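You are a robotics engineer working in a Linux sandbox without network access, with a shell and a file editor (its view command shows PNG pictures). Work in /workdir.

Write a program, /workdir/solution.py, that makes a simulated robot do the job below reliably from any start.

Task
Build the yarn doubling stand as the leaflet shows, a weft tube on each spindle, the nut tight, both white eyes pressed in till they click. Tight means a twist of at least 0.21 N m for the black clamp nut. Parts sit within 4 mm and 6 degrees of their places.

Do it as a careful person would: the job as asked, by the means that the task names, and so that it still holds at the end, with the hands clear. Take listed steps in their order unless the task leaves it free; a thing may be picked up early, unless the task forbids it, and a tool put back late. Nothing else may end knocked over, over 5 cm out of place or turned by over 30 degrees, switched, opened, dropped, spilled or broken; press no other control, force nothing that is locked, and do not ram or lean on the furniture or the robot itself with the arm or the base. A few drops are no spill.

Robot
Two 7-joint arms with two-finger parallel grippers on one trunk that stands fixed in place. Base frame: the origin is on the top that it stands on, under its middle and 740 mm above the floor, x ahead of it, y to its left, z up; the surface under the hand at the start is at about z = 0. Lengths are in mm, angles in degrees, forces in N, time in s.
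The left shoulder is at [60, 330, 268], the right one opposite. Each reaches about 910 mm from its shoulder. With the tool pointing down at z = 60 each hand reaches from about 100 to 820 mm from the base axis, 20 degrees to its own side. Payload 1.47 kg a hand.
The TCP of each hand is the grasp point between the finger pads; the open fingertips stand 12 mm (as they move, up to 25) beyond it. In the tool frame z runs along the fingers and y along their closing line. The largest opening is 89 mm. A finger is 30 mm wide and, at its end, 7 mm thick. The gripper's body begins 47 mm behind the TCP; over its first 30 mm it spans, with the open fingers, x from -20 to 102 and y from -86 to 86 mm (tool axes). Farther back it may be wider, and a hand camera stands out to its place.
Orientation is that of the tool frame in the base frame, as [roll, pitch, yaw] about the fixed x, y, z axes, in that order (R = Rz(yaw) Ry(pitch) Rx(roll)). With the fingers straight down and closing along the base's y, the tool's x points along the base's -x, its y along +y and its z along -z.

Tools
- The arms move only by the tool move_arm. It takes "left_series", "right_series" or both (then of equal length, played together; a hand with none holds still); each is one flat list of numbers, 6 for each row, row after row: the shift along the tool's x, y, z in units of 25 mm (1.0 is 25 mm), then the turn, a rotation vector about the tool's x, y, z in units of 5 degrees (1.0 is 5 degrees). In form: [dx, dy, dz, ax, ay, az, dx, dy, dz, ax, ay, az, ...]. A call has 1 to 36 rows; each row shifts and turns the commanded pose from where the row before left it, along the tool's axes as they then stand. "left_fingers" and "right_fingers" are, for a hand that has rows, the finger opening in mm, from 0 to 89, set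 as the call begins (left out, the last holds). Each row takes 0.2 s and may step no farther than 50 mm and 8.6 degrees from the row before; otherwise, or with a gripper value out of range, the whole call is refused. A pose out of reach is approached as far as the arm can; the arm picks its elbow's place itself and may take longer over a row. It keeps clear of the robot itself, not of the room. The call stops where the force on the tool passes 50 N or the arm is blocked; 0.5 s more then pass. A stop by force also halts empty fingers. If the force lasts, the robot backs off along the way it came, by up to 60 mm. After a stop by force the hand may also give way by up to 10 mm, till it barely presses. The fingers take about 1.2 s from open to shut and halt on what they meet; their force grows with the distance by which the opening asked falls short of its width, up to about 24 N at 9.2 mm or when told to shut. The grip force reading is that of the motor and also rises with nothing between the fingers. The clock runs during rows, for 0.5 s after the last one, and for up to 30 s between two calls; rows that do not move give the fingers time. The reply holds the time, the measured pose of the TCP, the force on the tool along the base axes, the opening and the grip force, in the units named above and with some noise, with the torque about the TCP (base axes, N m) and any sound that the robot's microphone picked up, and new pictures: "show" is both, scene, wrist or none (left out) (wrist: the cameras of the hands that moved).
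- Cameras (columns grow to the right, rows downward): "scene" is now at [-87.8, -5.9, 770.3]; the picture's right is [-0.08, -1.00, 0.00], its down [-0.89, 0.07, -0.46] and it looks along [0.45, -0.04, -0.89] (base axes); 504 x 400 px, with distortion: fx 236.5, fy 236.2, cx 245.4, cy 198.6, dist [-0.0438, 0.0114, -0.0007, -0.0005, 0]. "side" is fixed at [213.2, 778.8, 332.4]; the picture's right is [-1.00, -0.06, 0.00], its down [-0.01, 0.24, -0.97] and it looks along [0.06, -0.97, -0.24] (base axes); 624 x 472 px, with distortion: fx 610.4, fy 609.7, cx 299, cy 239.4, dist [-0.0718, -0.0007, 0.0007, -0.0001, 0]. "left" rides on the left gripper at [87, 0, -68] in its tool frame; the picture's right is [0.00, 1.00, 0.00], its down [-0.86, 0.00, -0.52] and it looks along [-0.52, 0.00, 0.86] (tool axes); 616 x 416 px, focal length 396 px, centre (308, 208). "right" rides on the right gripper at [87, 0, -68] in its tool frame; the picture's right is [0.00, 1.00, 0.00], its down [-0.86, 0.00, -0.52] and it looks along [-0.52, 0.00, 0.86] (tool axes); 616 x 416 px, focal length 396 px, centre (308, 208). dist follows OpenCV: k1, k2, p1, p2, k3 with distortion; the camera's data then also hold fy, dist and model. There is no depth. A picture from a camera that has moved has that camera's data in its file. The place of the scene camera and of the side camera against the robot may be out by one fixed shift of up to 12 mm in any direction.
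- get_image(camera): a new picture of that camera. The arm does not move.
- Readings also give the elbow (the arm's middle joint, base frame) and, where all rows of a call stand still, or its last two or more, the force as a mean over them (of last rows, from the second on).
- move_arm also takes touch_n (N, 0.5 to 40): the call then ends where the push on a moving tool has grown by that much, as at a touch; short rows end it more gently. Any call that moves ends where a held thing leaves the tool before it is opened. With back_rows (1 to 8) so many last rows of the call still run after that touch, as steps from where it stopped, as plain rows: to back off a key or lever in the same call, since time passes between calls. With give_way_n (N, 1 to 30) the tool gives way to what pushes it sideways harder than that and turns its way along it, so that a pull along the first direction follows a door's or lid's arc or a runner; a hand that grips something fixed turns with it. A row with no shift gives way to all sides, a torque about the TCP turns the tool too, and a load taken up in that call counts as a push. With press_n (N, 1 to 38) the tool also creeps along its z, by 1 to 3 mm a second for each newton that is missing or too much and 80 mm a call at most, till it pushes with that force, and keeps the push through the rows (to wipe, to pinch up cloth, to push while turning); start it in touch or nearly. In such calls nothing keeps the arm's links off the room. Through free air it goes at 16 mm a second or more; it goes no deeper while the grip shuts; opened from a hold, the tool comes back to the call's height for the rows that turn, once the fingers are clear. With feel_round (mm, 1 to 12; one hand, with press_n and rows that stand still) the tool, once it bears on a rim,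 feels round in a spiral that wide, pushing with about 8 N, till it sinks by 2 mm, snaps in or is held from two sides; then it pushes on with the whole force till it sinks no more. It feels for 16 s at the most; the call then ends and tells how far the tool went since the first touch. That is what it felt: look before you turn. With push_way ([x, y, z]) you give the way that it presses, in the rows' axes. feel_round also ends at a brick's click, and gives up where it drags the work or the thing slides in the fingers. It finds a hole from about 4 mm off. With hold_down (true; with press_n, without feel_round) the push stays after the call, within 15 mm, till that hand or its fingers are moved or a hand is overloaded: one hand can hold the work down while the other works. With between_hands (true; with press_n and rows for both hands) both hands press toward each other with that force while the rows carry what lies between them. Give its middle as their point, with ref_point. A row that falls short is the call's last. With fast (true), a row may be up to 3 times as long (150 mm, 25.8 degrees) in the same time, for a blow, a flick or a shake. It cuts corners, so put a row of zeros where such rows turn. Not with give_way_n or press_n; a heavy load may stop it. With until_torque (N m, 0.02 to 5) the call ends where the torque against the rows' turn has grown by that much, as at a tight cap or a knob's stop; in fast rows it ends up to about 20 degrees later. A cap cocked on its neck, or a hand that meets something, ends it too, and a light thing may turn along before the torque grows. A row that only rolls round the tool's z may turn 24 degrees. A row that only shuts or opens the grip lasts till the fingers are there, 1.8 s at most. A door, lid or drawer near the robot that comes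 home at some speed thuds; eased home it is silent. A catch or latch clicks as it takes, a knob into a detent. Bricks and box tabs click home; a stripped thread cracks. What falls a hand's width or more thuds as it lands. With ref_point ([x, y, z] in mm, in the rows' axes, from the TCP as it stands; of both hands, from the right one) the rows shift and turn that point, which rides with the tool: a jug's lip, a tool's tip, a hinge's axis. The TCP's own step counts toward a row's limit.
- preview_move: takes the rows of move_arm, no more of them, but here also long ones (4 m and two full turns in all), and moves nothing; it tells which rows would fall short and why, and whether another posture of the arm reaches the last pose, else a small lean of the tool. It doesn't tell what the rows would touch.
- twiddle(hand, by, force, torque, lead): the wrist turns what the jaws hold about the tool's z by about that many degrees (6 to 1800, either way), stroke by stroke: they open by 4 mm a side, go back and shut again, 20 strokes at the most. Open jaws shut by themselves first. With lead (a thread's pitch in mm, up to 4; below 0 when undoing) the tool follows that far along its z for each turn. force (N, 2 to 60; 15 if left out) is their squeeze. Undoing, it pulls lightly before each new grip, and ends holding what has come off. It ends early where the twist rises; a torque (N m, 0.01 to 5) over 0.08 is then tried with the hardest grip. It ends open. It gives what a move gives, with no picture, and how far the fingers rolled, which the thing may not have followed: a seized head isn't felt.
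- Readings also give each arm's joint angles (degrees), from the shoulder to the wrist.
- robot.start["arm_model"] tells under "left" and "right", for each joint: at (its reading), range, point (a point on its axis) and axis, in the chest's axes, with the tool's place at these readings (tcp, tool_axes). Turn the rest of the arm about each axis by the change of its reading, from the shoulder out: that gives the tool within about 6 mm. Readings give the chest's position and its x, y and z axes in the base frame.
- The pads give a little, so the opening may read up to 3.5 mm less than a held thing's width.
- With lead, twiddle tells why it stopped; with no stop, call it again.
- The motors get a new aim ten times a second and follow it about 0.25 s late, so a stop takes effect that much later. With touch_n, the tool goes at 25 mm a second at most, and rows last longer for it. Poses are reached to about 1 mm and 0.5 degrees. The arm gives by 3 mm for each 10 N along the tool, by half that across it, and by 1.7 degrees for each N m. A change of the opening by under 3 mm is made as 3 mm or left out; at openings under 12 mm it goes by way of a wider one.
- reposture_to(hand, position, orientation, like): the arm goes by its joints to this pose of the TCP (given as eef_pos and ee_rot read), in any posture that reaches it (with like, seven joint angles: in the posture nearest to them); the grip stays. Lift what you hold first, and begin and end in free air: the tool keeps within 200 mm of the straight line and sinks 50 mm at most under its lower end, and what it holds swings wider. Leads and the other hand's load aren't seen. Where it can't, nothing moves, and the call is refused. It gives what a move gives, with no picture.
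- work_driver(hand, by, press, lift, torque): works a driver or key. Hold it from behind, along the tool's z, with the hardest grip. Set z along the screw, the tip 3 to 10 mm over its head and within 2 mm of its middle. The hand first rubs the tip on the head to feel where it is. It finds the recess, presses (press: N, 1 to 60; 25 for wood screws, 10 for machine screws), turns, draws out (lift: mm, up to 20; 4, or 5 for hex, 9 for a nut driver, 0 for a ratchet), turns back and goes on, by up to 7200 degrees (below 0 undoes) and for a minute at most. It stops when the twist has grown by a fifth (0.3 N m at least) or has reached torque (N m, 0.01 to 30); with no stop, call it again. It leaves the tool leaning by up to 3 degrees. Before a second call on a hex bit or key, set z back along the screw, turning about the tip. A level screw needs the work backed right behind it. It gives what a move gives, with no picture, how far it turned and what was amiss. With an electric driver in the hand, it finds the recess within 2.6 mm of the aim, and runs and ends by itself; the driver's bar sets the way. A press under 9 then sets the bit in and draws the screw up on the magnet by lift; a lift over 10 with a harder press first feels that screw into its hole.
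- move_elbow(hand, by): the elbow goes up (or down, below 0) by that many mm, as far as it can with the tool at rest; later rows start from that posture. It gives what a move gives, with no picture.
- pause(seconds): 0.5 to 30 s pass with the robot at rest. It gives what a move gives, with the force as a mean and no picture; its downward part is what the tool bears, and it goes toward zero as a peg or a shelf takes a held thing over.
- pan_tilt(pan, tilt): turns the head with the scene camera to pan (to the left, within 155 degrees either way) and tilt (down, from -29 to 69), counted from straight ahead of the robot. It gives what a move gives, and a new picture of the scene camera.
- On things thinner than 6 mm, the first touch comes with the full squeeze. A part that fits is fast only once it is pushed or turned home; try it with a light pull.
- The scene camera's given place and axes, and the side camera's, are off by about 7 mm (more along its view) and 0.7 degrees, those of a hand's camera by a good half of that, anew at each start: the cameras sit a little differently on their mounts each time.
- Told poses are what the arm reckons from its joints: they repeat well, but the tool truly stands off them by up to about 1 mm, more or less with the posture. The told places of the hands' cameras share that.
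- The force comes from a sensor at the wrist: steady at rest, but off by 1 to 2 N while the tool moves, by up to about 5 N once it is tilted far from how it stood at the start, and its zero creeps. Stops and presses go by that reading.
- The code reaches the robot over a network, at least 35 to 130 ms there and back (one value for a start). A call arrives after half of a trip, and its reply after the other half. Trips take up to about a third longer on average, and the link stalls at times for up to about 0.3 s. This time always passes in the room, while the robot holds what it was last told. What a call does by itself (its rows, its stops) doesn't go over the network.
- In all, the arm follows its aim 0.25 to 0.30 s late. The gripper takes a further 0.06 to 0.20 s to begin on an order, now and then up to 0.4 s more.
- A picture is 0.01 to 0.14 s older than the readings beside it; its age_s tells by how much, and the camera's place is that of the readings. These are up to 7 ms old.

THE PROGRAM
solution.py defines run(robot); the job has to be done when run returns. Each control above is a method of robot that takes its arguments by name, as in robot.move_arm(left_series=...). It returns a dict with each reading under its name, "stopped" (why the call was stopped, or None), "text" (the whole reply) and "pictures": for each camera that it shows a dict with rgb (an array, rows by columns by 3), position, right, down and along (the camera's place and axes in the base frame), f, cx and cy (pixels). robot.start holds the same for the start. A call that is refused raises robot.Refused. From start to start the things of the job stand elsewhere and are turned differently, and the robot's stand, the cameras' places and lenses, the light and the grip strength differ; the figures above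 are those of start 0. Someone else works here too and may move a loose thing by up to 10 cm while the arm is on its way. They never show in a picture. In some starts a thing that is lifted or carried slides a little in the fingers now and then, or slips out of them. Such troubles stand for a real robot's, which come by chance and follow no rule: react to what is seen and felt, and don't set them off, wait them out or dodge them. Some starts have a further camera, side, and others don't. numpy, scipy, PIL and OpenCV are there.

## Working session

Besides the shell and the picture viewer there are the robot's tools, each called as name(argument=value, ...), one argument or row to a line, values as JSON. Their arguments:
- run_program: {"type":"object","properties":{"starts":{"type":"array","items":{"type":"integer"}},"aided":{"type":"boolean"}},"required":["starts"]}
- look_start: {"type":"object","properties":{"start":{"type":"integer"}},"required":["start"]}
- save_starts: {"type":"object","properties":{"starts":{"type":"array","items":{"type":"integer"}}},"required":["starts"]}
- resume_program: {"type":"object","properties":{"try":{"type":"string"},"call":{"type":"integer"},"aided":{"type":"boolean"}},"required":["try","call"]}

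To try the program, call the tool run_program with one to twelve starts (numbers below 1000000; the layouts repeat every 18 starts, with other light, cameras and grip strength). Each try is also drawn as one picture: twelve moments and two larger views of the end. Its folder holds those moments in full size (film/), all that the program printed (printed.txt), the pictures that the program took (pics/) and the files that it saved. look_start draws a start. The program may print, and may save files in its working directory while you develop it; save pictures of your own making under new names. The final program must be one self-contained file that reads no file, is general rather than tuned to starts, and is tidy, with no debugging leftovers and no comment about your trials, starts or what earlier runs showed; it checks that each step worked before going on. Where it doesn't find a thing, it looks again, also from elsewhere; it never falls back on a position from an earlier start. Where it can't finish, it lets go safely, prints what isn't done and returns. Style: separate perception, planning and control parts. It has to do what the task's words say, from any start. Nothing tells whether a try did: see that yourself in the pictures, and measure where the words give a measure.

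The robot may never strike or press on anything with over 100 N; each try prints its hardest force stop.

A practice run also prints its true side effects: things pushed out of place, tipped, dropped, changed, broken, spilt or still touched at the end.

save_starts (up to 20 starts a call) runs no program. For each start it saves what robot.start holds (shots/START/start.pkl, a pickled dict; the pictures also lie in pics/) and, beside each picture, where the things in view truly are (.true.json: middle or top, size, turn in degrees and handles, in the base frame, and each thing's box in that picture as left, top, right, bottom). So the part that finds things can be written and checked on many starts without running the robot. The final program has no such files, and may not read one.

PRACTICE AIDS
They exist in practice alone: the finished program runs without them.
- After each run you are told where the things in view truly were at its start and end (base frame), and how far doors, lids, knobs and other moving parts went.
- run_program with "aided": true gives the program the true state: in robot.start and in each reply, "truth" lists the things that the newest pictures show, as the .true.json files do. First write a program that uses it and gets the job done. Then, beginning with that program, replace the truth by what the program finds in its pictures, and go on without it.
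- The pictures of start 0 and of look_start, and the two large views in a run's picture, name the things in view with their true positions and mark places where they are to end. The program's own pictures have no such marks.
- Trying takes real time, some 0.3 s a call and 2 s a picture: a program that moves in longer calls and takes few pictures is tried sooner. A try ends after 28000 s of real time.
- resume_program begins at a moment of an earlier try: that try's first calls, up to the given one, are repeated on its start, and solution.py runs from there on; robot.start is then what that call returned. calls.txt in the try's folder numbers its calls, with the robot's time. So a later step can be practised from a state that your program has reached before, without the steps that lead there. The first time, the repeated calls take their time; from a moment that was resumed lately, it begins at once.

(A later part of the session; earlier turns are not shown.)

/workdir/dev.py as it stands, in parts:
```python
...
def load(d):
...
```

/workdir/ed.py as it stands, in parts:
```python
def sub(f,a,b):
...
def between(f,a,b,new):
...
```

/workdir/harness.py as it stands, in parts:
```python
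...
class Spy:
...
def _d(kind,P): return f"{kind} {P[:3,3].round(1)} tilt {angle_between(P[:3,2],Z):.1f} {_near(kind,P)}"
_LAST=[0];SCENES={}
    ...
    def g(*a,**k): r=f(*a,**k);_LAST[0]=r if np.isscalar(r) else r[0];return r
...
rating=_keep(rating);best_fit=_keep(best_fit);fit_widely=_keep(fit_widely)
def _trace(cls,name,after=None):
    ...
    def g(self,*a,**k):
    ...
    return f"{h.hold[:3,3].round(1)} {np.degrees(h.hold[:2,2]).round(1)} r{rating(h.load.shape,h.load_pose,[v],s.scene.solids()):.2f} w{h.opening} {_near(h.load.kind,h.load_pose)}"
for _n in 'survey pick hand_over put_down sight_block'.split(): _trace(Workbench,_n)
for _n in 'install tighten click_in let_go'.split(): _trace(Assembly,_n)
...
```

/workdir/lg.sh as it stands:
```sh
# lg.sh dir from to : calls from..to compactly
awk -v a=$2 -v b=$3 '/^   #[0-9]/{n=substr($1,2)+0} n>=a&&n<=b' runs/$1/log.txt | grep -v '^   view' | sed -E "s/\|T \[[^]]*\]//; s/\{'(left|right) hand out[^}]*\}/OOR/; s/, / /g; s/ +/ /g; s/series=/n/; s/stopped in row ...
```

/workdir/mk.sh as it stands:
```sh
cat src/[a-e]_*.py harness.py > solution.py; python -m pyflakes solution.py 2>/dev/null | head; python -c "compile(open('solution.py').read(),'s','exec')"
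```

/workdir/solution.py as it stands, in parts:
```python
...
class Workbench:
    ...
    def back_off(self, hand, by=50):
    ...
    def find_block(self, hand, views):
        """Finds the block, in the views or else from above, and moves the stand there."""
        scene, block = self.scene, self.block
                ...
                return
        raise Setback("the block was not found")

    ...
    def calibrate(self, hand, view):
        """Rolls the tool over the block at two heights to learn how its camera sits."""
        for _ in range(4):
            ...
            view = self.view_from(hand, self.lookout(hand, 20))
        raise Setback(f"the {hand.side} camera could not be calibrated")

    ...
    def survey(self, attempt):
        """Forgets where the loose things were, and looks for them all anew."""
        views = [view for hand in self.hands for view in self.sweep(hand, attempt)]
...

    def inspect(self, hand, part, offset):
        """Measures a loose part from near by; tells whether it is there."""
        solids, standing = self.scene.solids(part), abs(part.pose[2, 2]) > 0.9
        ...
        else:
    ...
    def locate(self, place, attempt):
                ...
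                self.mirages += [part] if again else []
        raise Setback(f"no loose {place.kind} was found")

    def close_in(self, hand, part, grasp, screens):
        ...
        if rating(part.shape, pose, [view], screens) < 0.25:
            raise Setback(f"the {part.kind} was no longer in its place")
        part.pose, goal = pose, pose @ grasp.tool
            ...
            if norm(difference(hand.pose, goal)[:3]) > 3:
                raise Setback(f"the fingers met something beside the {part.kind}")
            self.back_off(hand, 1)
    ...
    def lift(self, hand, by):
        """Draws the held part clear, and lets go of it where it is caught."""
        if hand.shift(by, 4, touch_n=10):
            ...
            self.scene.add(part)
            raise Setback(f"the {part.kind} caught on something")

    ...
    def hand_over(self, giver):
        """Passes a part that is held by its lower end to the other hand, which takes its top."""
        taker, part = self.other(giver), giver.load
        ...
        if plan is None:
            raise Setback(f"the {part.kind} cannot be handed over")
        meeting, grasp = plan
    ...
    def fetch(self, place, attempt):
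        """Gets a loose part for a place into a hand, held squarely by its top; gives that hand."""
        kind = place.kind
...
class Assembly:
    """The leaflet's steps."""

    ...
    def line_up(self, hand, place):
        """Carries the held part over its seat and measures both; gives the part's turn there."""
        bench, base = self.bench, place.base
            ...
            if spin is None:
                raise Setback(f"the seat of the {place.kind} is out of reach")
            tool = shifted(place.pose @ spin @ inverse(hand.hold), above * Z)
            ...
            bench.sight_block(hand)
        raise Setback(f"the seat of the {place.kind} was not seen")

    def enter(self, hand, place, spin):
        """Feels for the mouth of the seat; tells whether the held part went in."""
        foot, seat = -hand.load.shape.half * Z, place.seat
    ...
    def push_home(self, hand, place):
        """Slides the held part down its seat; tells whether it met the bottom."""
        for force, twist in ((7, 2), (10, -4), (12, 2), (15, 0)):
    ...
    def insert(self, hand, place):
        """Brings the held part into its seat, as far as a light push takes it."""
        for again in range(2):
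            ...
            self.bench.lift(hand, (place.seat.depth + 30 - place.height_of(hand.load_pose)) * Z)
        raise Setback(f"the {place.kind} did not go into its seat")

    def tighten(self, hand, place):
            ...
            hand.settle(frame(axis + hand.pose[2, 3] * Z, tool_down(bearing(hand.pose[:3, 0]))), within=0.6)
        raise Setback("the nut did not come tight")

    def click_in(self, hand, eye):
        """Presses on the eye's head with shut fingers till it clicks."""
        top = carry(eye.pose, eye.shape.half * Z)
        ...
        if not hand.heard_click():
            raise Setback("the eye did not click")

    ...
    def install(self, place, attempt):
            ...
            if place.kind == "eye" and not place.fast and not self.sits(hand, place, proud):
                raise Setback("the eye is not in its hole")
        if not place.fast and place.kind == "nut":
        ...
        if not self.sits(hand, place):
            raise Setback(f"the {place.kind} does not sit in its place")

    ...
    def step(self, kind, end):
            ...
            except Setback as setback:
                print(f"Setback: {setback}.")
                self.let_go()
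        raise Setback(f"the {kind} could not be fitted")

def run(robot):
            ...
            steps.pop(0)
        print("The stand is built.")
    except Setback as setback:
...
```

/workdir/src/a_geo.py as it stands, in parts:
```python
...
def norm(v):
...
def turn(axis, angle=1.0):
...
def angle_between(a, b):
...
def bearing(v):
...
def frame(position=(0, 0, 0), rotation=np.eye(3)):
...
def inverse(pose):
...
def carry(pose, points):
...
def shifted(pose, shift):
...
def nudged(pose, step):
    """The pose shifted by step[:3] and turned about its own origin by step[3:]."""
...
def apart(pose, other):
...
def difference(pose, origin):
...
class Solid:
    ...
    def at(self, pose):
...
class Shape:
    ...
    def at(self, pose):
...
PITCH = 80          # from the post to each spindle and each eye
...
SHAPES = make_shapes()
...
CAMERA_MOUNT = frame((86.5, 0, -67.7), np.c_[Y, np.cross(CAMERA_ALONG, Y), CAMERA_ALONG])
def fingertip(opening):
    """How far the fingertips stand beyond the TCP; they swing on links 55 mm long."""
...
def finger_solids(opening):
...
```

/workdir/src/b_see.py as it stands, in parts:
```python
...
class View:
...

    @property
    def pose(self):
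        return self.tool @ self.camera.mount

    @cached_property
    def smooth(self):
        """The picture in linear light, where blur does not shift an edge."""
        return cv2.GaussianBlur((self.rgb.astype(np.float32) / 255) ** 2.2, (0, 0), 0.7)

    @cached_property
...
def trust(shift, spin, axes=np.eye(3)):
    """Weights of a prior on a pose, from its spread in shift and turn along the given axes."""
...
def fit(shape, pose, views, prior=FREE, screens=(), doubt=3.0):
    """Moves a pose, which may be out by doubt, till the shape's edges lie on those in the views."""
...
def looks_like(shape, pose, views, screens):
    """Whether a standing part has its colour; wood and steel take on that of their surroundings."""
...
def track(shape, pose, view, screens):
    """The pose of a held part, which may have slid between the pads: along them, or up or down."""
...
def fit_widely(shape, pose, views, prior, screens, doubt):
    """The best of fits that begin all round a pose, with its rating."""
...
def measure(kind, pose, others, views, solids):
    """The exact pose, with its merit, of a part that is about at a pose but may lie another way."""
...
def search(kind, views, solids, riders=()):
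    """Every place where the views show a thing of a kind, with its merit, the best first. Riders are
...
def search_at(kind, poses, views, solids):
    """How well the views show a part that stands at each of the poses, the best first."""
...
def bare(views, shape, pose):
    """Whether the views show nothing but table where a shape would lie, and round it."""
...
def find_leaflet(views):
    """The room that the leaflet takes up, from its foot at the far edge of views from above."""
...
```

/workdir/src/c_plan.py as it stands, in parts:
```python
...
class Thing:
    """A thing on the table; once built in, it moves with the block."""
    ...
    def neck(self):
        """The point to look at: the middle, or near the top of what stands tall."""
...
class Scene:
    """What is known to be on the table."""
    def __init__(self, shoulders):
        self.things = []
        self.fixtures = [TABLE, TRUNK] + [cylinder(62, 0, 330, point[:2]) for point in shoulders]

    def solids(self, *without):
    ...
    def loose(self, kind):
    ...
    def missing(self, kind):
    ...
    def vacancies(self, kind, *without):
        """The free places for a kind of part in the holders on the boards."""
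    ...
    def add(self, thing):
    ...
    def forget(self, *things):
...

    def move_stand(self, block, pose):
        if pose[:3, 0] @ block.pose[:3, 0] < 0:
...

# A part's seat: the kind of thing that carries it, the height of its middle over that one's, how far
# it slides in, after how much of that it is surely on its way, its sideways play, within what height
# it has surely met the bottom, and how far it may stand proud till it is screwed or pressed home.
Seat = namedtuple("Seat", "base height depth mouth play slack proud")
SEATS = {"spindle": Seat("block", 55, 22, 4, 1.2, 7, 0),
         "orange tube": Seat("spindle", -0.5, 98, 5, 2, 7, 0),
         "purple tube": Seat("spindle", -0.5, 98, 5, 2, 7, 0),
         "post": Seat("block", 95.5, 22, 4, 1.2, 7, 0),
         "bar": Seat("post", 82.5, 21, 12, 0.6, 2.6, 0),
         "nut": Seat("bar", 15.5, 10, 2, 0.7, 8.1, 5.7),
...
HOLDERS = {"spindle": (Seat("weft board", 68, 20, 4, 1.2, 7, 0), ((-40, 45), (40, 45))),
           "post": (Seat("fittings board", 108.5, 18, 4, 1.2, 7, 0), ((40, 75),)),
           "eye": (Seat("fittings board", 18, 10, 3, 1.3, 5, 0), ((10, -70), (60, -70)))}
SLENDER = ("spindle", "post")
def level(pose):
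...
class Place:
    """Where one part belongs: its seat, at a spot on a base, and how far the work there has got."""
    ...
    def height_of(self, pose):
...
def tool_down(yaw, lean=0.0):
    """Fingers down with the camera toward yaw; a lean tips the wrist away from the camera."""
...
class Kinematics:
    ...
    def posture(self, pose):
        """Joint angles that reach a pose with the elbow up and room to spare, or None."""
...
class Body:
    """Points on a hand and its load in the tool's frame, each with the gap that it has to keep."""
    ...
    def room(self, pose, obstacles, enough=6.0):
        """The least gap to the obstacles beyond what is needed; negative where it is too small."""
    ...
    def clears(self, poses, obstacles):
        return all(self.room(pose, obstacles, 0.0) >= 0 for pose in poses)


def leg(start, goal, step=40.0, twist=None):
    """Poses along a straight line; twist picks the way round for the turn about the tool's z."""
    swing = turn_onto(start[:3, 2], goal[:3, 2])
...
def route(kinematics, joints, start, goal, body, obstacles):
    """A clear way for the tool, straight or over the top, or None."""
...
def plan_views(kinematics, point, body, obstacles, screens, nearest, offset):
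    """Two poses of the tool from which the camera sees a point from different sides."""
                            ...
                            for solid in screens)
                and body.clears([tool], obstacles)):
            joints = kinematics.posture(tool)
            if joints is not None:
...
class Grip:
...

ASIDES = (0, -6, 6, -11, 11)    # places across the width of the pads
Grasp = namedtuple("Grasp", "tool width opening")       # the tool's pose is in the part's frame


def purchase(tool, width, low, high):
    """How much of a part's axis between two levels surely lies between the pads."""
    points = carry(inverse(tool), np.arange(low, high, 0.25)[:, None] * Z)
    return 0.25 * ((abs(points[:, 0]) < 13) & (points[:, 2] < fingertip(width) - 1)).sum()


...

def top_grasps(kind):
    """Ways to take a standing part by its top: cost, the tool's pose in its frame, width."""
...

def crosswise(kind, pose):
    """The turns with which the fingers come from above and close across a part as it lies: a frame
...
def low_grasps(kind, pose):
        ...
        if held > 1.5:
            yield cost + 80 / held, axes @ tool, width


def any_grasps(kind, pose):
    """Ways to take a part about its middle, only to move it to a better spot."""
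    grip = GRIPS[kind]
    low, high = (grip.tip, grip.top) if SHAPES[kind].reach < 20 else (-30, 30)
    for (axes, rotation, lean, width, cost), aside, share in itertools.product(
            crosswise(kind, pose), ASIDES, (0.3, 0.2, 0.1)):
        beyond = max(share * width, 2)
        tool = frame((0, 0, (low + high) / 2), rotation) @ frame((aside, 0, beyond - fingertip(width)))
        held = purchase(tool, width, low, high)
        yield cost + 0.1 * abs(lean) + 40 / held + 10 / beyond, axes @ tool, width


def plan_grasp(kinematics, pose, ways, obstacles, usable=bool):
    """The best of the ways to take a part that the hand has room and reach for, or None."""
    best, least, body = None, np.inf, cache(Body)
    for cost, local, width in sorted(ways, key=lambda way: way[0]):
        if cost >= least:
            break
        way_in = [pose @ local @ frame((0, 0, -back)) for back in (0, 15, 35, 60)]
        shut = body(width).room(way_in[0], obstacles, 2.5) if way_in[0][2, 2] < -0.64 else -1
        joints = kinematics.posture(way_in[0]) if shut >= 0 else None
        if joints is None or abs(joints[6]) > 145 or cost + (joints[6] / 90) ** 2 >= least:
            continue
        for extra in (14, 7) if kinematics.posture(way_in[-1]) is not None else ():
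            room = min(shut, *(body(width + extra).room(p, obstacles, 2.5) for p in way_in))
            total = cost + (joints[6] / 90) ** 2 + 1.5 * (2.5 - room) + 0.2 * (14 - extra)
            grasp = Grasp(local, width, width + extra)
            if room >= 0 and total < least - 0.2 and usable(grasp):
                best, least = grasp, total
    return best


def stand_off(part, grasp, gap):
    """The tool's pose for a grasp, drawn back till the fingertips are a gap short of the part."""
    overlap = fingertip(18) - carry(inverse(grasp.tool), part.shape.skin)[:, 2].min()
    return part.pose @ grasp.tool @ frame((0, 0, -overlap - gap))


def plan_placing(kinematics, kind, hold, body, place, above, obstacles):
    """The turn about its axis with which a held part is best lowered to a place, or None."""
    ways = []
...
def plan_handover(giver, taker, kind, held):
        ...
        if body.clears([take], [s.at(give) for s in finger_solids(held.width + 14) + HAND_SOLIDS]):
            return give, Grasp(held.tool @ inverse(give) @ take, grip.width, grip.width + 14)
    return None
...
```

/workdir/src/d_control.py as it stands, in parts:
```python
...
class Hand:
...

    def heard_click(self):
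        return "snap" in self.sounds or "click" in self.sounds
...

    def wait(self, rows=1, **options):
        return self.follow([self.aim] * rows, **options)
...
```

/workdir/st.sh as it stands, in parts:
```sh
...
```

```bash
cd /workdir; cat ed.py; python - <<'E'
exec(open('t6.py').read().split("if __name__")[0])
S=pickle.load(open('runs/015_start61/scenes.pkl','rb'));print(list(S))
K,sc=fromrun('015_start61',522,7)
for t in sc.things: print(t.kind,t.pose[:3,3],t.built)
t=sc.loose('nut')[0];ob=sc.solids()
for off in (-15,0,15):
    P=plan_views(K[1],t.neck(),Body(89,None,12),ob,sc.solids(t),170,off)
    for p in P: print(off,p[:3,3],bearing(p[:3,0]),p[:3,2],[round(Body(89).room(shifted(p,u*Z),ob),1) for u in range(0,150,30)])
E
sh lg.sh 015_start61 518 522
```

```text
def sub(f,a,b):
    s=open(f).read();assert s.count(a)==1,(f,a,s.count(a));open(f,'w').write(s.replace(a,b))
def between(f,a,b,new):
    s=open(f).read();i=s.index(a);j=s.index(b,i) if b else len(s);open(f,'w').write(s[:i]+new+s[j:])
A,B,C,D,E=('src/'+x+'.py' for x in 'a_geo b_see c_plan d_control e_job'.split())
[56, 74, 88, 108, 148, 203, 239, 280, 298, 313, 332, 389, 403, 418, 437, 474, 490, 505, 522, 540, 563, 604, 658, 672, 687, 706, 731, 779]
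spindle [ 339.91 -119.73   72.74] True
spindle [395.81  30.89  71.8 ] True
purple tube [ 339.63 -119.22   72.37] True
orange tube [395.8   30.8   72.15] True
post [369.02 -44.59 112.48] True
bar [369.77 -44.56 195.11] True
block [368.88 -44.81  17.  ] True
fittings board [ 371.29 -324.53   -0.  ] False
weft board [337.69 232.76  -0.  ] False
nut [ 320.34 -230.28   10.75] False
eye [ 450.65 -317.27   18.04] False
eye [ 399.45 -389.24   18.73] False
-15 [ 321.42 -231.16   88.57] -39.06366323442089 [ 0.  0. -1.] [6.0, 6.0, 6.0, 6.0, 6.0]
-15 [ 321.22 -229.21   88.57] 50.93633676557911 [ 0.  0. -1.] [6.0, 6.0, 6.0, 6.0, 6.0]
0 [ 321.61 -230.85   88.57] -24.063663234420904 [ 0.  0. -1.] [6.0, np.float64(0.2), np.float64(0.2), 6.0, 6.0]
0 [ 321.39 -229.37   88.57] 40.93633676557909 [ 0.  0. -1.] [6.0, 6.0, 6.0, 6.0, 6.0]
15 [ 319.53 -229.16   88.57] 125.9363367655791 [ 0.  0. -1.] [6.0, 6.0, 6.0, 6.0, 6.0]
15 [ 321.72 -230.5    88.57] -9.063663234420902 [ 0.  0. -1.] [6.0, np.float64(-1.1), np.float64(-1.0), 6.0, 6.0]
 #518 1136.5 r n7 [370.1 -20.0 330.0] F [0.5 0.1 -0.7] w 88.8 [180.0 -19.9 -0.2] [ 42 -18 9 123 -14 63 56]
 #519 1137.5 r n2 [370.2 -20.5 330.0] F [0.6 0.1 -0.7] w 88.8 [180.0 -19.9 -0.2] [ 42 -18 9 123 -14 63 56]
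= take_stock #519 v153 []fitt[ 371 -325 0] weft[338 233 0] nut[ 320 -230 11] eye[ 451 -317 18] eye[ 399 -389 19]
 #520 1173.9 r n29 [318.6 -228.9 88.6] F [-0.3 -0.7 -0.4] w 88.8 [-179.8 -0.2 125.9] [ 63 -32 -47 164 -34 45 -80]
 #521 1175.1 r move_elbow by=200 [318.7 -229.1 88.1] F [-0.2 -0.6 -0.6] w 88.8 OOR [-179.9 -0.2 125.9] [ 48 -27 -30 165 -20 40 -90]
 #522 1176.1 r n2 [318.8 -228.9 88.3] F [-0.4 -0.7 -0.7] w 88.8 [-180.0 -0.2 125.9] [ 48 -27 -30 165 -20 40 -90]
!! SETBACK #522 inspect the right hand found no clear way
> let_go #522
```

```bash
cd /workdir; rm -rf src_015; cp -r src src_015; python - <<'E'
exec(open('ed.py').read())
sub(C,'''        self.things = []
        self.fixtures''','''        self.things, self.block = [], Thing("block", frame(rotation=turn(Z, 90)), built=True)
        self.fixtures''')
between(C,'    def move_stand(','\n\n# A part\'s seat','''    def stand(self):
        """The parts that are built in."""
        return [thing for thing in self.things if thing.built and thing is not self.block]

    def move_stand(self, pose):
        """Puts the block at a pose, with all that is built on it."""
        if pose[:3, 0] @ self.block.pose[:3, 0] < 0:
            pose = pose @ frame(rotation=turn(Z, 180))
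        change = pose @ inverse(self.block.pose)
        for thing in (self.block, *self.stand()):
            thing.pose = change @ thing.pose
        self.add(self.block)
''')
sub(C,'''        return all(self.room(pose, obstacles, 0.0) >= 0 for pose in poses)
''','''        return all(self.room(pose, obstacles, 0.0) >= 0 for pose in poses)

    def gets_down_to(self, pose, obstacles):
        return self.clears([shifted(pose, up * Z) for up in range(0, 151, 30)], obstacles)
''')
sub(C,'''                and body.clears([tool], obstacles)):
            joints''','''                and body.gets_down_to(tool, obstacles)):
            joints''')
between(C,'ASIDES = (','def purchase','''ASIDES = (0, -6, 6, -11, 11)    # places across the width of the pads

# A way to hold a part: to fit it, to pass it to the other hand, or only to move it to a better spot.
# The tool's pose is in the part's frame.
FIT, PASS, MOVE = range(3)
Grasp = namedtuple("Grasp", "purpose tool width opening", defaults=[None])


''')
between(C,'def top_grasps','def crosswise','''def top_grasps(kind, pose):
    """Ways to take a part by its top, each with its cost."""
    grip = GRIPS[kind]
    asides = (0, -4, 4, -8, 8, -11, 11) + ((-18, 18, -28, 28) if kind == "bar" else ())
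    for lean, aside, higher in itertools.product(range(-48, 49, 8), asides, (-4, -2, 0, 2, 4)):
        tool = grip.tool(lean, aside, higher)
        held = 8 if kind == "bar" else purchase(tool, grip.width, grip.tip, grip.top)
        cost = (0.6 * abs(lean) + 0.5 * abs(aside - 0.25 * lean) + 1.5 * abs(higher)
                + 30 / (held + 0.1) + (0 if well_held(kind, inverse(tool), grip.width) else 10))
        if held > 3 and pose[2, 2] > 0.4:
            yield from ((cost, Grasp(FIT, spin @ tool, grip.width)) for spin in grip.spins())


''')
sub(C,'yield cost + 80 / held, axes @ tool, width','yield cost + 80 / held, Grasp(PASS, axes @ tool, width)')
between(C,'def any_grasps','def stand_off','''def any_grasps(kind, pose):
    """Ways to take a part anywhere along its length."""
    grip, length = GRIPS[kind], SHAPES[kind].half.max()
    low, high = (grip.tip, grip.top) if length < 20 else (-30, 30)
    ends = (0,) if length < 50 else (0, -0.4 * length, 0.4 * length, -0.75 * length, 0.75 * length)
    for (axes, rotation, lean, width, cost), aside, share in itertools.product(
            crosswise(kind, pose), ASIDES, (0.3, 0.2, 0.1)):
        beyond = max(share * width, 2)
        tool = frame((low + high) / 2 * Z, rotation) @ frame((aside, 0, beyond - fingertip(width)))
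        cost += 0.1 * abs(lean) + 40 / purchase(tool, width, low, high) + 10 / beyond
        for end in ends:
            yield cost + 0.5 * abs(end), Grasp(MOVE, axes @ shifted(tool, end * Z), width)


def pinches(kind, pose):
    """Ways to pinch a small part from above, closing in whatever direction there is room."""
    shape = SHAPES[kind]
    for yaw, lean in itertools.product(range(0, 360, 15), (0, -20, 20)) if shape.reach < 20 else ():
        rotation = tool_down(yaw, lean)
        points = carry(pose, shape.skin) @ rotation
        middle, width = rotation @ (points.min(0) + points.max(0)) / 2, round(np.ptp(points[:, 1]))
        for aside in ASIDES:
            tool = frame(middle, rotation) @ frame((aside, 0, 4 - fingertip(width)))
            yield width + 0.5 * abs(lean) + abs(aside), Grasp(MOVE, inverse(pose) @ tool, width)


def plan_grasp(kinematics, pose, obstacles, ways, usable=bool):
    """The best of the ways to take a part that the hand has room and reach for, or None."""
    best, least, body = None, np.inf, cache(Body)
    for cost, way in sorted(ways, key=lambda way: way[0]):
        if cost >= least:
            break
        path = [pose @ way.tool @ frame((0, 0, -back)) for back in (0, 15, 35, 60)]
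        shut = body(way.width).room(path[0], obstacles, 2.5) if path[0][2, 2] < -0.64 else -1
        joints = kinematics.posture(path[0]) if shut >= 0 else None
        if joints is None or abs(joints[6]) > 145 or cost + (joints[6] / 90) ** 2 >= least:
            continue
        for extra in (14, 7) if kinematics.posture(path[-1]) is not None else ():
            grasp = way._replace(opening=way.width + extra)
            room = min(shut, *(body(grasp.opening).room(p, obstacles, 2.5) for p in path))
            total = cost + (joints[6] / 90) ** 2 + 1.5 * (2.5 - room) + 0.2 * (14 - extra)
            if (room >= 0 and total < least - 0.2
                    and body(grasp.opening).gets_down_to(path[2], obstacles) and usable(grasp)):
                best, least = grasp, total
    return best


''')
sub(C,'return give, Grasp(held.tool @ inverse(give) @ take, grip.width, grip.width + 14)','return give, Grasp(FIT, held.tool @ inverse(give) @ take, grip.width, grip.width + 14)')
sub(D,'''    def wait(self, rows=1''','''    def back_off(self, by):
        self.move(self.aim @ frame((0, 0, -by)), 8)

    def wait(self, rows=1''')
sub(D,'''    def heard_click(self):''','''    @property
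    def parked(self):
        return norm(difference(self.pose, self.lookout())) < 10

    def lookout(self, out=420, ahead=370):
        """A pose high over the table on the hand's own side, with the camera looking down."""
        return frame((ahead, out * np.sign(self.kinematics.shoulder[1]), 330), tool_down(0, 20))

    def heard_click(self):''')
open(D,'a').write('''

class Arms:
    """Both hands among the things of the scene: getting about and taking pictures."""

    def __init__(self, robot):
        self.hands = [Hand(robot, "left"), Hand(robot, "right")]
        self.scene = Scene([hand.kinematics.shoulder for hand in self.hands])

    def other(self, hand):
        return self.hands[hand is self.hands[0]]

    def next_to(self, pose):
        return self.hands[int(pose[1, 3] < 0)]

    def obstacles(self, hand, *without):
        return self.scene.solids(*without) + self.other(hand).solids()

    def travel(self, hand, goal):
        for _ in range(3):
            paths = (route(hand.kinematics, hand.joints, hand.aim, goal, hand.body(spare),
                           self.obstacles(hand)) for spare in (12, 4, 0))
            path = next(filter(None, paths), None)
            if path is None:
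                raise Setback(f"the {hand.side} hand found no clear way")
            if hand.follow(path):
                raise Setback(f"the {hand.side} hand was stopped on its way")
            hand.raise_elbow()
            if norm(difference(hand.pose, goal)) < 4:
                return
        raise Setback(f"the {hand.side} hand fell short of its goal")

    def park(self, hand):
        if not hand.parked:
            self.travel(hand, hand.lookout())

    def reposture(self, hand, goal):
        try:
            hand.reposture(goal)
        except Setback:
            self.travel(hand, goal)

    def summon(self, hand):
        """Leaves the table to one hand, with its fingers open and out of the camera's way."""
        self.park(self.other(hand))
        if not hand.load and hand.opening < 85:
            hand.wait(fingers=89)

    def view_from(self, hand, pose):
        self.travel(hand, pose)
        return hand.look(past_load=True)

    def sweep(self, hand, attempt=0):
        """Views of the hand's half of the table; each attempt has other viewpoints."""
        self.summon(hand)
        ahead, *outs = ((370, 420, 220, 20), (310, 520, 320, 90), (450, 500, 280, 60))[attempt % 3]
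        return [self.view_from(hand, hand.lookout(out, ahead)) for out in outs]

    def views_of(self, hand, point, screens, nearest, offset):
        """Views of a point from two sides."""
        self.summon(hand)
        poses = plan_views(hand.kinematics, point, hand.body(12), self.obstacles(hand), screens,
                           nearest, offset)
        if not poses:
            raise Setback(f"the {hand.side} hand found no place to look from")
        return [self.view_from(hand, pose) for pose in poses]

    def rolled_views(self, hand, point, rolls):
        """Views straight down with the TCP at a point, as the tool rolls."""
        heading, views = hand.kinematics.heading(point), []
        for roll in rolls:
            go = self.reposture if views else self.travel
            go(hand, frame(point, tool_down(heading + roll)))
            views.append(hand.look())
        return views
''')
E
cat > src/e_job.py <<'E'


# ======================================================================================
# The job
# ======================================================================================

SEEN = 0.42             # the rating from which a thing counts as seen
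NUT_TORQUE = 0.32       # N m, well over the least that counts as tight
ATTEMPTS = 5


class Surveyor:
    """Keeps the scene up to date: looks for things and measures them."""

    def __init__(self, arms):
        self.arms, self.scene = arms, arms.scene
        self.overview = []      # the last views of the whole table
        self.mirages = []       # finds that a closer look did not bear out

    def find_block(self, hand, views):
        """Finds the block, in the views or else from above, and moves the stand there."""
        block, stand = self.scene.block, self.scene.stand()
        riders = [s for part in stand for s in part.shape.at(inverse(block.pose) @ part.pose)]
        for attempt in range(4):
            if attempt:
                views = self.arms.sweep(hand, attempt)
            found = search("block", views, self.scene.solids(block, *stand), riders)
            if found and found[0][0] > 0.3:
                self.scene.move_stand(found[0][1])
                return
        raise Setback("the block was not found")

    def sight_block(self, hand):
        self.find_block(hand, self.arms.views_of(hand, self.scene.block.neck(), (), 430, 0))

    def calibrate(self, hand):
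        """Rolls the tool over the block at two heights to learn how its camera sits."""
        for _ in range(4):
            self.find_block(hand, [self.arms.view_from(hand, hand.lookout(20))])
            middle = self.scene.block.pose[:3, 3]
            stations = [self.arms.rolled_views(hand, middle + 290 * Z, (0, -115, 115)),
                        self.arms.rolled_views(hand, middle + 155 * Z, (115, -115, 0))]
            pose, worst = calibrate(hand.camera, self.scene.block.pose, stations)
            if worst > 0.6:
                self.scene.move_stand(level(pose))
                return
            hand.camera.mount = CAMERA_MOUNT
        raise Setback(f"the {hand.side} camera could not be calibrated")

    def note(self, kind, found):
        """Adds the best of the finds to the scene, unless it lacks no thing of that kind."""
        for merit, pose in found:
            known = [thing.pose for thing in self.scene.things + self.mirages if thing.kind == kind]
            if merit > SEEN and self.scene.missing(kind) and all(apart(pose, p) > 12 for p in known):
                self.scene.add(Thing(kind, pose))

    def take_stock(self, views, standing=()):
        """Adds to the scene what it lacks and the views show: first in the holders and where
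        things were left standing, then all over."""
        scene, self.overview = self.scene, views
        for kind in ("orange tube", "purple tube", "fittings board", "weft board"):
            if scene.missing(kind):
                self.note(kind, search(kind, views, scene.solids()))
        for kind in HOLDERS:
            poses = [spot.pose for spot in (*scene.vacancies(kind), *standing) if spot.kind == kind]
            self.note(kind, search_at(kind, poses, views, scene.solids()))
        for kind in ("bar", "nut", "eye", *SLENDER):
            if scene.missing(kind):
                self.note(kind, search(kind, views, scene.solids()))

    def prepare(self):
        """Raises the hands, calibrates their cameras and finds everything on the table."""
        arms, views = self.arms, []
        for hand in arms.hands:
            hand.shift(80 * Z, fingers=89)
        for hand in arms.hands:
            arms.reposture(hand, hand.lookout())
        for hand in arms.hands:
            self.calibrate(hand)
            views += arms.sweep(hand)
            arms.park(hand)
        self.scene.fixtures += find_leaflet(views)
        self.take_stock(views)

    def survey(self, attempt):
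        """Forgets where the loose things were, and looks for them all anew."""
        views = [view for hand in self.arms.hands for view in self.arms.sweep(hand, attempt)]
        loose = [thing for thing in self.scene.things if not thing.built]
        self.scene.forget(*loose)
        self.find_block(self.arms.hands[-1], views)
        self.take_stock(views, [thing for thing in loose if thing.stands_tall()])

    def inspect(self, part, offset):
        """Measures a loose part from near by; tells whether it is there."""
        hand, solids = self.arms.next_to(part.pose), self.scene.solids(part)
        nearest = 240 if part.kind in SLENDER and not part.stands_tall() else 170
        views = self.arms.views_of(hand, part.neck(), solids, nearest, offset)
        if part.stands_tall():
            merit, pose = fit_widely(part.shape, part.pose, views, trust(3, 1), solids, 2)
        else:
            vacant = [place.pose for place in self.scene.vacancies(part.kind, part)]
            merit, pose = measure(part.kind, part.pose, vacant, views, solids)
        if merit > SEEN:
            part.pose = pose
        return merit > SEEN

    def locate(self, place, attempt):
        """A loose part for a place, exactly measured."""
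        self.mirages = []
        for again in range(4):
            if again or self.scene.missing(place.kind):
                self.survey(again)
            for part in sorted(self.scene.loose(place.kind),
                               key=lambda thing: (thing is not place.part, -thing.pose[0, 3])):
                if self.inspect(part, 15 * ((attempt + again + 1) % 3 - 1)):
                    return part
                if again:
                    self.mirages.append(part)
        raise Setback(f"no loose {place.kind} was found")

    def check_hold(self, hand):
        """Measures how the held part sits in the fingers; gives the view."""
        view = hand.look()
        pose = track(hand.load.shape, hand.load_pose, view, self.scene.solids())
        hand.hold = inverse(view.tool) @ pose
        return view

    def sits(self, hand, place, proud=0.0):
        """Looks at a place from near by; tells whether its part is in it, or that much above."""
        part = place.part
        for offset in (0, 30):
            if offset:
                self.sight_block(hand)
            screens, neck = self.scene.solids(part), Thing(part.kind, place.pose).neck()
            views = self.arms.views_of(hand, neck, screens, 170, offset)
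            fits = [fit_widely(part.shape, shifted(place.pose, up * Z), views, trust(3, 2),
                               screens, 1.5) for up in (0, 5)]
            merit, pose = max(fits, key=lambda item: item[0])
            if merit > SEEN and looks_like(part.shape, pose, views, screens):
                part.pose, error = pose, difference(pose, place.pose)
                self.scene.add(part)
                if norm(error[:2]) < 3.5 and error[2] < 2.5 + proud and norm(error[3:5]) < 5 + proud:
                    return True
        return False


class Handler:
    """Takes parts, passes them from hand to hand and puts them down."""

    def __init__(self, arms, surveyor):
        self.arms, self.scene, self.surveyor = arms, arms.scene, surveyor

    def handover_for(self, giver, kind, grasp):
        return plan_handover(giver.kinematics, self.arms.other(giver).kinematics, kind, grasp)

    def grasp_to_fit(self, hand, part):
        """A grasp that gets a part to its seat, at once or through the other hand, or None."""
        plan = partial(plan_grasp, hand.kinematics, part.pose, self.arms.obstacles(hand, part))
        return plan(top_grasps(part.kind, part.pose)) or plan(
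            low_grasps(part.kind, part.pose), partial(self.handover_for, hand, part.kind))

    def grasp_to_move(self, hand, part):
        """A grasp that gets a part out of a tight spot, or None."""
        plan = partial(plan_grasp, hand.kinematics, part.pose, self.arms.obstacles(hand, part))
        return plan(any_grasps(part.kind, part.pose)) or plan(pinches(part.kind, part.pose))

    def lies_handy(self, part):
        grasp = self.grasp_to_fit(self.arms.next_to(part.pose), part)
        return grasp and (grasp.purpose == PASS
                          or well_held(part.kind, inverse(grasp.tool), grasp.width))

    def close_in(self, hand, part, grasp, screens):
        """From a little way off, looks once more, moves the fingers round the part, shuts them."""
        view = hand.look()
        pose = fit(part.shape, part.pose, [view], trust((1, 1, 0.3), 0.5, view.tool), screens)
        if rating(part.shape, pose, [view], screens) < 0.25:
            raise Setback(f"the {part.kind} was no longer in its place")
        part.pose, goal = pose, pose @ grasp.tool
        way = goal[:3, 2] * ((goal[:3, 3] - hand.aim[:3, 3]) @ goal[:3, 2])
        hand.move(shifted(goal, -way))
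        if not hand.feel(way, 4):
            hand.settle(goal, within=0.6)
        elif apart(hand.pose, goal) < 3:
            hand.back_off(1)
        else:
            raise Setback(f"the fingers met something beside the {part.kind}")
        hand.grip(part, grasp.width)

    def lift(self, hand, by):
        """Draws the held part clear, and lets go of it where it is caught."""
        if hand.shift(by, 4, touch_n=10):
            part = hand.release()
            self.scene.add(part)
            raise Setback(f"the {part.kind} caught on something")

    def pick(self, part):
        """Takes a part up in the best way that there is room for; gives the hand and its grasp."""
        near = self.arms.next_to(part.pose)
        for hand, plan in ((near, self.grasp_to_fit), (near, self.grasp_to_move),
                           (self.arms.other(near), self.grasp_to_move)):
            self.arms.park(self.arms.other(hand))
            grasp = plan(hand, part)
            if grasp:
                break
        else:
            raise Setback(f"there is no room to take hold of the {part.kind}")
        hand.wait(fingers=grasp.opening)
        self.arms.travel(hand, stand_off(part, grasp, 18))
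        self.close_in(hand, part, grasp, self.scene.solids(part))
        self.scene.forget(part)
        self.surveyor.check_hold(hand)
        self.lift(hand, 45 * (part.pose[:3, 2] if part.pose[2, 2] > 0.995 else Z))
        self.surveyor.check_hold(hand)
        return hand, grasp

    def hand_over(self, giver):
        """Passes a part that is held by its lower end to the other hand, which takes its top."""
        arms, taker, part = self.arms, self.arms.other(giver), giver.load
        plan = self.handover_for(giver, part.kind, Grasp(PASS, inverse(giver.hold), giver.width))
        if plan is None:
            raise Setback(f"the {part.kind} cannot be handed over")
        meeting, grasp = plan
        arms.travel(giver, giver.lookout(220))
        arms.travel(giver, meeting)
        self.surveyor.check_hold(giver)
        part.pose = giver.load_pose
        taker.wait(fingers=grasp.opening)
        arms.travel(taker, stand_off(part, grasp, 70))
        taker.move(stand_off(part, grasp, 12), 10)
        self.close_in(taker, part, grasp, [s.at(giver.pose) for s in finger_solids(giver.opening)])
        giver.release()
        giver.back_off(80)
        arms.park(giver)
        self.surveyor.check_hold(taker)
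        arms.travel(taker, taker.lookout(220))
        return taker

    def resting_places(self, hand):
        """Poses on the bare table to which the hand can bring its load, one for each attitude."""
        part, obstacles, body = hand.load, self.arms.obstacles(hand), Body(hand.width + 13)
        for attitude in resting_attitudes(part.kind, hand.hold, part.pose):
            for pose in free_places(hand.kinematics, obstacles, part.shape, attitude):
                if bare(self.surveyor.overview, part.shape, pose):
                    spin = plan_placing(hand.kinematics, part.kind, hand.hold, body,
                                        shifted(pose, Z), 45, obstacles)
                    if spin is not None:
                        yield pose @ spin
                        break

    def put_down(self, hand):
        """Sets the held part down on the table, if possible so that it is easy to take again."""
        kind, poses = hand.load.kind, list(self.resting_places(hand))
        if not poses:
            raise Setback(f"there is no room to put the {kind} down")
        pose = next((pose for pose in poses if self.lies_handy(Thing(kind, pose))), poses[0])
        self.arms.travel(hand, shifted(pose @ inverse(hand.hold), 45 * Z))
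        hand.feel(-52 * Z, 3)
        self.scene.add(hand.release())
        hand.back_off(70)

    def fetch(self, place, attempt):
        """Gets a loose part for a place into a hand, held squarely by its top; gives that hand."""
        for _ in range(4):
            place.part = self.surveyor.locate(place, attempt)
            hand, grasp = self.pick(place.part)
            if grasp.purpose == PASS:
                hand = self.hand_over(hand)
            if grasp.purpose != MOVE and well_held(place.kind, hand.hold, hand.width):
                return hand
            self.put_down(hand)
        raise Setback(f"the {place.kind} could not be taken squarely")


class Assembly:
    """The leaflet's steps."""

    # Each part, at an end of the block (1 or -1) or in its middle (0).
    STEPS = (("spindle", -1), ("spindle", 1), ("purple tube", -1), ("orange tube", 1), ("post", 0),
             ("bar", 0), ("nut", 0), ("eye", 1), ("eye", -1))

    # Where to try a seat's mouth, in units of its play, along and across the line of sight.
    TRIES = np.array([(0, 0), (1, 0), (-1, 0), (0, 1), (0, -1), (0, 0), (2, 0), (-2, 0), (1.2, 1),
                      (-1.2, -1), (1.2, -1), (-1.2, 1), (3, 0), (-3, 0)])

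    def __init__(self, robot):
        self.arms = Arms(robot)
        self.scene, self.surveyor = self.arms.scene, Surveyor(self.arms)
        self.handler, self.fitted = Handler(self.arms, self.surveyor), {}

    def line_up(self, hand, place):
        """Carries the held part over its seat and measures both; gives the part's turn there."""
        base, above, aside = place.base, place.seat.depth + 30, 36 * (hand.load.shape.half[0] > 20)
        for _ in range(3):
            spin = plan_placing(hand.kinematics, place.kind, hand.hold, Body(hand.width + 13),
                                place.pose, above, self.arms.obstacles(hand, base))
            if spin is None:
                raise Setback(f"the seat of the {place.kind} is out of reach")
            tool = shifted(place.pose @ spin @ inverse(hand.hold), above * Z)
            self.arms.travel(hand, tool @ frame((0, aside, 0)))
            views = [self.surveyor.check_hold(hand)]
            screens = self.scene.solids(base) + hand.load.shape.at(hand.load_pose)
            pose = fit(base.shape, base.pose, views, trust((5, 5, 0.5), (0.02, 0.02, 2)), screens)
            if rating(base.shape, pose, views, screens) > 0.25:
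                base.pose = pose
                return spin
            self.surveyor.sight_block(hand)
        raise Setback(f"the seat of the {place.kind} was not seen")

    def enter(self, hand, place, spin):
        """Feels for the mouth of the seat; tells whether the held part went in."""
        foot, seat = -hand.load.shape.half * Z, place.seat
        for offset in seat.play * self.TRIES:
            for _ in range(3):
                point = carry(hand.hold, foot)
                tool = shifted(place.pose @ spin @ inverse(hand.hold), (seat.depth + 4) * Z)
                hand.settle(shifted(tool, turn(Z, bearing(tool[:3, 0]))[:, :2] @ offset), point)
                self.surveyor.check_hold(hand)
                if norm(carry(hand.hold, foot) - point) < 0.6:
                    break
            hand.shift(-(seat.mouth + 7) * Z, 0.7, touch_n=5)
            inside = seat.depth - place.height_of(hand.load_pose)
            if inside > seat.mouth:
                return True
            hand.shift(max(inside + 4, 2) * Z, 2)
        return False

    def push_home(self, hand, place):
        """Slides the held part down its seat; tells whether it met the bottom."""
        for force, twist in ((7, 2), (10, -4), (12, 2), (15, 0)):
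            met = hand.feel((-place.height_of(hand.load_pose) - 7) * Z, force)
            self.surveyor.check_hold(hand)
            height = place.height_of(hand.load_pose)
            if height < -5 or (met and height < place.seat.slack):
                return met
            hand.move(nudged(hand.aim, np.r_[0.15 * hand.force[:2], 2, 0, 0, twist]))
        return False

    def insert(self, hand, place):
        """Brings the held part into its seat, as far as a light push takes it."""
        for again in range(2):
            if again:
                self.surveyor.sight_block(hand)
            hand.sounds = ""
            if self.enter(hand, place, self.line_up(hand, place)) and self.push_home(hand, place):
                self.scene.add(hand.leave() if place.kind == "nut" else hand.release())
                place.fast = place.fast or (place.kind == "eye" and hand.heard_click())
                return
            self.handler.lift(hand, (place.seat.depth + 30 - place.height_of(hand.load_pose)) * Z)
        raise Setback(f"the {place.kind} did not go into its seat")

    def tighten(self, hand, place):
        """Runs the nut down till the torque is reached, and reached again with no further turn."""
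        grip, axis = GRIPS["nut"], place.pose[:3, 3] * (1, 1, 0)
        tool = frame(carry(place.part.pose, grip.tool()[:3, 3]),
                     tool_down(hand.kinematics.heading(axis)))
        if apart(hand.pose, tool) > 3:
            hand.wait(fingers=grip.width + 14)
            self.arms.travel(hand, shifted(tool, 35 * Z))
            hand.feel(-35 * Z, 3)
        for _ in range(7):
            if hand.screw(NUT_TORQUE):
                hand.back_off(70)
                return
            if hand.pose[2, 3] < (place.pose @ grip.tool())[2, 3] - 4:
                break
            upright = frame(axis + hand.pose[2, 3] * Z, tool_down(bearing(hand.pose[:3, 0])))
            hand.settle(upright, within=0.6)
        raise Setback("the nut did not come tight")

    def click_in(self, hand, eye):
        """Presses on the eye's head with shut fingers till it clicks."""
        over = carry(eye.pose, eye.shape.half * Z) + (fingertip(0) + 14) * Z
        hand.wait(fingers=0)
        self.arms.travel(hand, frame(over, tool_down(hand.kinematics.heading(over))))
        rest, hand.sounds = hand.force[2], ""
        hand.feel(-20 * Z, 3)
        for _ in range(25):
            if hand.heard_click() or hand.force[2] - rest > 30:
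                break
            hand.shift(-1.5 * Z, 0.5)
        hand.shift(45 * Z, 3)
        if not hand.heard_click():
            raise Setback("the eye did not click")

    def install(self, place, attempt):
        """Fits a part and makes it fast, going on from where an earlier attempt left off."""
        hand, proud, sits = self.arms.next_to(place.pose), place.seat.proud, self.surveyor.sits
        if not (place.part and sits(hand, place, proud)):
            hand = self.handler.fetch(place, attempt)
            self.insert(hand, place)
            if place.kind != "nut":
                hand.back_off(70)
            if place.kind == "eye" and not place.fast and not sits(hand, place, proud):
                raise Setback("the eye is not in its hole")
        if not place.fast and place.kind == "nut":
            self.tighten(hand, place)
        elif not place.fast:
            self.click_in(hand, place.part)
        place.fast = True
        if not sits(hand, place):
            raise Setback(f"the {place.kind} does not sit in its place")

    def let_go(self):
        """Frees both hands, putting their loads back in a holder or on the table; parks them."""
        for hand in sorted(self.arms.hands, key=lambda hand: bool(hand.load)):
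            with suppress(Setback):
                if hand.load and hand.load.kind in SLENDER and hand.hold[2, 2] < -0.7:
                    for place in self.scene.vacancies(hand.load.kind)[:1]:
                        self.insert(hand, place)
            with suppress(Setback):
                if not hand.parked:
                    hand.back_off(45)
                if hand.load:
                    self.arms.park(hand)
                    self.handler.put_down(hand)
            with suppress(Setback):
                self.arms.park(hand)

    def step(self, kind, end):
        seat = SEATS[kind]
        base = self.fitted.get((seat.base, end)) or self.fitted.get((seat.base, 0), self.scene.block)
        place = Place(kind, seat, base, (0 if seat.base == "spindle" else end * PITCH, 0))
        for attempt in range(ATTEMPTS):
            try:
                self.install(place, attempt)
                self.fitted[kind, end], place.part.built = place.part, True
                return
            except Setback as setback:
                print(f"Setback: {setback}.")
                self.let_go()
        raise Setback(f"the {kind} could not be fitted")

    def build(self):
        try:
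            self.surveyor.prepare()
            for step in self.STEPS:
                self.step(*step)
            print("The stand is built.")
        except Setback as setback:
            undone = [kind for kind, end in self.STEPS if (kind, end) not in self.fitted]
            print(f"Stopped, as {setback}. Not done: {', '.join(undone)}.")
        self.let_go()


def run(robot):
    Assembly(robot).build()
E
python - <<'E'
s=open('/workdir/harness.py').read()
s=s[:s.index("for _n in 'survey pick")]+'''for _n in 'survey sight_block'.split(): _trace(Surveyor,_n)
for _n in 'pick hand_over put_down'.split(): _trace(Handler,_n)
for _n in 'install tighten click_in let_go'.split(): _trace(Assembly,_n)
_trace(Surveyor,'calibrate',lambda s,r,h,*a:f"{difference(h.camera.mount,CAMERA_MOUNT)} {_d('block',s.scene.block.pose)} r{_LAST[0]:.2f}")
_trace(Surveyor,'find_block',lambda s,r,h,*a:f"{_d('block',s.scene.block.pose)} yaw {bearing(s.scene.block.pose[:3,0]):.1f}")
_trace(Surveyor,'take_stock',lambda s,r,*a:str([k for k in SHAPES if s.scene.missing(k)])+' '.join(f"{t.kind[:4]}{t.pose[:3,3].round().astype(int)}" for t in s.scene.things if not t.built))
_trace(Surveyor,'inspect',lambda s,r,p,*a:f"{r} r{_LAST[0]:.2f} {_d(p.kind,p.pose)}")
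_trace(Handler,'close_in',lambda s,r,h,p,g,*a:f"r{_LAST[0]:.2f} {'FPM'[g.purpose]} lean {angle_between(g.tool[:3,2],-Z):.0f} open {g.opening-g.width:.0f} {_d(p.kind,p.pose)}")
_trace(Surveyor,'check_hold',_hold)
_trace(Assembly,'line_up',lambda s,r,h,p,*a:f"r{_LAST[0]:.2f} {_d(p.base.kind,p.base.pose)}")
for _n in('enter','push_home'):_trace(Assembly,_n,lambda s,r,h,p,*a:f"{r} {(h.load_pose[:3,3]-p.pose[:3,3]).round(1)} F{h.force}")
_trace(Surveyor,'sits',lambda s,r,h,p,*a:f"{r} r{_LAST[0]:.2f} {difference(p.part.pose,p.pose).round(1)} {_d(p.kind,p.part.pose)}")
'''
open('/workdir/harness.py','w').write(s)
E
sh mk.sh; for d in 61 68 69; do echo == $d; sh st.sh 015_start$d 'install' 400 130 | grep -v -E 'check_hold|enter|push_home|line_up #|let_go|> pick|sits.*True' | head -60; done
```

```text
== 61
> install #52 spindle 0
= inspect #56 v21 True r0.68 spindle [386.9 197.4 68.1] tilt 0.6 err [-0.1 -0.6 0.1] tilt 0
= close_in #69 v22 r0.65 lean 0 open 14 spindle [386.8 197.7 68.1] tilt 0.3 err [-0.2 -0.3 0.1] tilt 0
!! DROP spindle [344.8 -92.3 177.1]
!! SETBACK #74 line_up dropped spindle
> install #76 spindle 1
> sight_block #80
= sits #88 v30 False r0.16 [46.6 318.6 -3.9 -0.3 0.2 -152.7] spindle [386.8 197.7 68.1] tilt 0.3 err [8.8 -79.3 0.1] tilt 0
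> survey #88 0
= inspect #108 v38 True r0.73 spindle [377.8 276.8 68.2] tilt 0.1 err [-0.2 -0.2 0.2] tilt 0
= close_in #120 v39 r0.64 lean 0 open 14 spindle [377.5 276.8 68.3] tilt 0.0 err [-0.5 -0.2 0.3] tilt 0
> install #143 spindle 0
= inspect #148 v48 True r0.60 spindle [356.5 -72. 38.9] tilt 89.3 err [-2.5 -1. 0.9] tilt 90
= close_in #158 v49 r0.46 lean 90 open 14 spindle [356.8 -71.9 38.9] tilt 89.5 err [-0.2 -0.9 0.9] tilt 90
> hand_over #161
= close_in #173 v53 r0.70 lean 0 open 14 spindle [388.4 0.7 376.6] tilt 30.0 err [-0.6 -0.3 -1.4] tilt 150
> install #199 purple tube 0
= inspect #203 v61 True r0.70 purple tube [299.1 151.7 44.1] tilt 0.1 err [0.1 -0.3 0.1] tilt 0
= close_in #211 v62 r0.69 lean 0 open 14 purple tube [299.3 151.7 44.2] tilt 0.1 err [0.3 0.7 0.2] tilt 0
> install #235 orange tube 0
= inspect #239 v71 True r0.73 orange tube [305.6 326.2 42.2] tilt 12.4 err [-0.4 0.2 0.2] tilt 12
= close_in #249 v72 r0.74 lean 0 open 14 orange tube [306. 326.5 42.3] tilt 12.2 err [0. -0.5 0.3] tilt 12
> install #273 post 0
= inspect #280 v81 True r0.67 post [447.6 -360.8 108.4] tilt 0.2 err [-0.4 0.2 -0.6] tilt 0
= close_in #293 v82 r0.79 lean 0 open 14 post [447.8 -360.9 108.4] tilt 0.1 err [-0.2 0.1 -0.6] tilt 0
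!! DROP post [440.2 -332.2 296.8]
!! SETBACK #298 line_up dropped post
> install #300 post 1
> sight_block #305
= sits #313 v90 False r0.11 [79.2 -315. -4.1 -0.1 -0.1 -157.8] post [447.8 -360.9 108.4] tilt 0.1 err [101.8 -5.9 75.4] tilt 93
> survey #313 0
= inspect #332 v98 True r0.85 post [345.8 -355. 33.4] tilt 93.3 err [-0.2 -0. 0.4] tilt 93
= close_in #341 v99 r0.94 lean 90 open 14 post [345.9 -355.1 33.6] tilt 93.6 err [-0.1 -0.1 0.6] tilt 93
> hand_over #344
= close_in #357 v103 r0.80 lean 0 open 14 post [388.6 0.2 375.8] tilt 29.5 err [-0.4 0.2 -1.2] tilt 29
> install #383 bar 0
= inspect #389 v111 True r0.91 bar [261.1 -256.3 13.8] tilt 2.9 err [-0.9 0.7 0.8] tilt 3
= close_in #398 v112 r0.97 lean 8 open 14 bar [261.3 -256.5 13.7] tilt 2.9 err [-0.7 -0.5 0.7] tilt 3
!! DROP bar [285.7 -223.6 267.3]
!! SETBACK #403 line_up dropped bar
> install #405 bar 1
> sight_block #410
= sits #418 v120 False r0.17 [-107.2 -210.1 -181.3 -2.6 -2. 97.4] bar [261.3 -256.5 13.7] tilt 2.9 err [2.3 22.5 0.7] tilt 3
> survey #418 0
= inspect #437 v128 True r0.93 bar [258.7 -279.4 13.8] tilt 3.0 err [-0.3 -0.4 0.8] tilt 3
= close_in #446 v129 r0.97 lean 8 open 14 bar [258.7 -279.4 13.7] tilt 3.0 err [-0.3 -0.4 0.7] tilt 3
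> install #469 nut 0
= inspect #474 v138 True r0.90 nut [385.3 -339.8 14.1] tilt 0.3 err [-0.7 0.2 0.1] tilt 0
= close_in #485 v139 r0.90 lean 0 open 14 nut [385.5 -339.8 14.2] tilt 0.3 err [-0.5 -0.8 0.2] tilt 0
!! DROP nut [374.6 -133.7 271.4]
!! SETBACK #490 line_up dropped nut
> install #492 nut 1
> sight_block #497
= sits #505 v147 False r0.12 [16.1 -294.4 -196.5 0. 0.3 17.9] nut [385.5 -339.8 14.2] tilt 0.3 err [64.5 -108.8 3.2] tilt 33
> survey #505 0
!! SETBACK #522 inspect the right hand found no clear way
> install #524 nut 2
> sight_block #528
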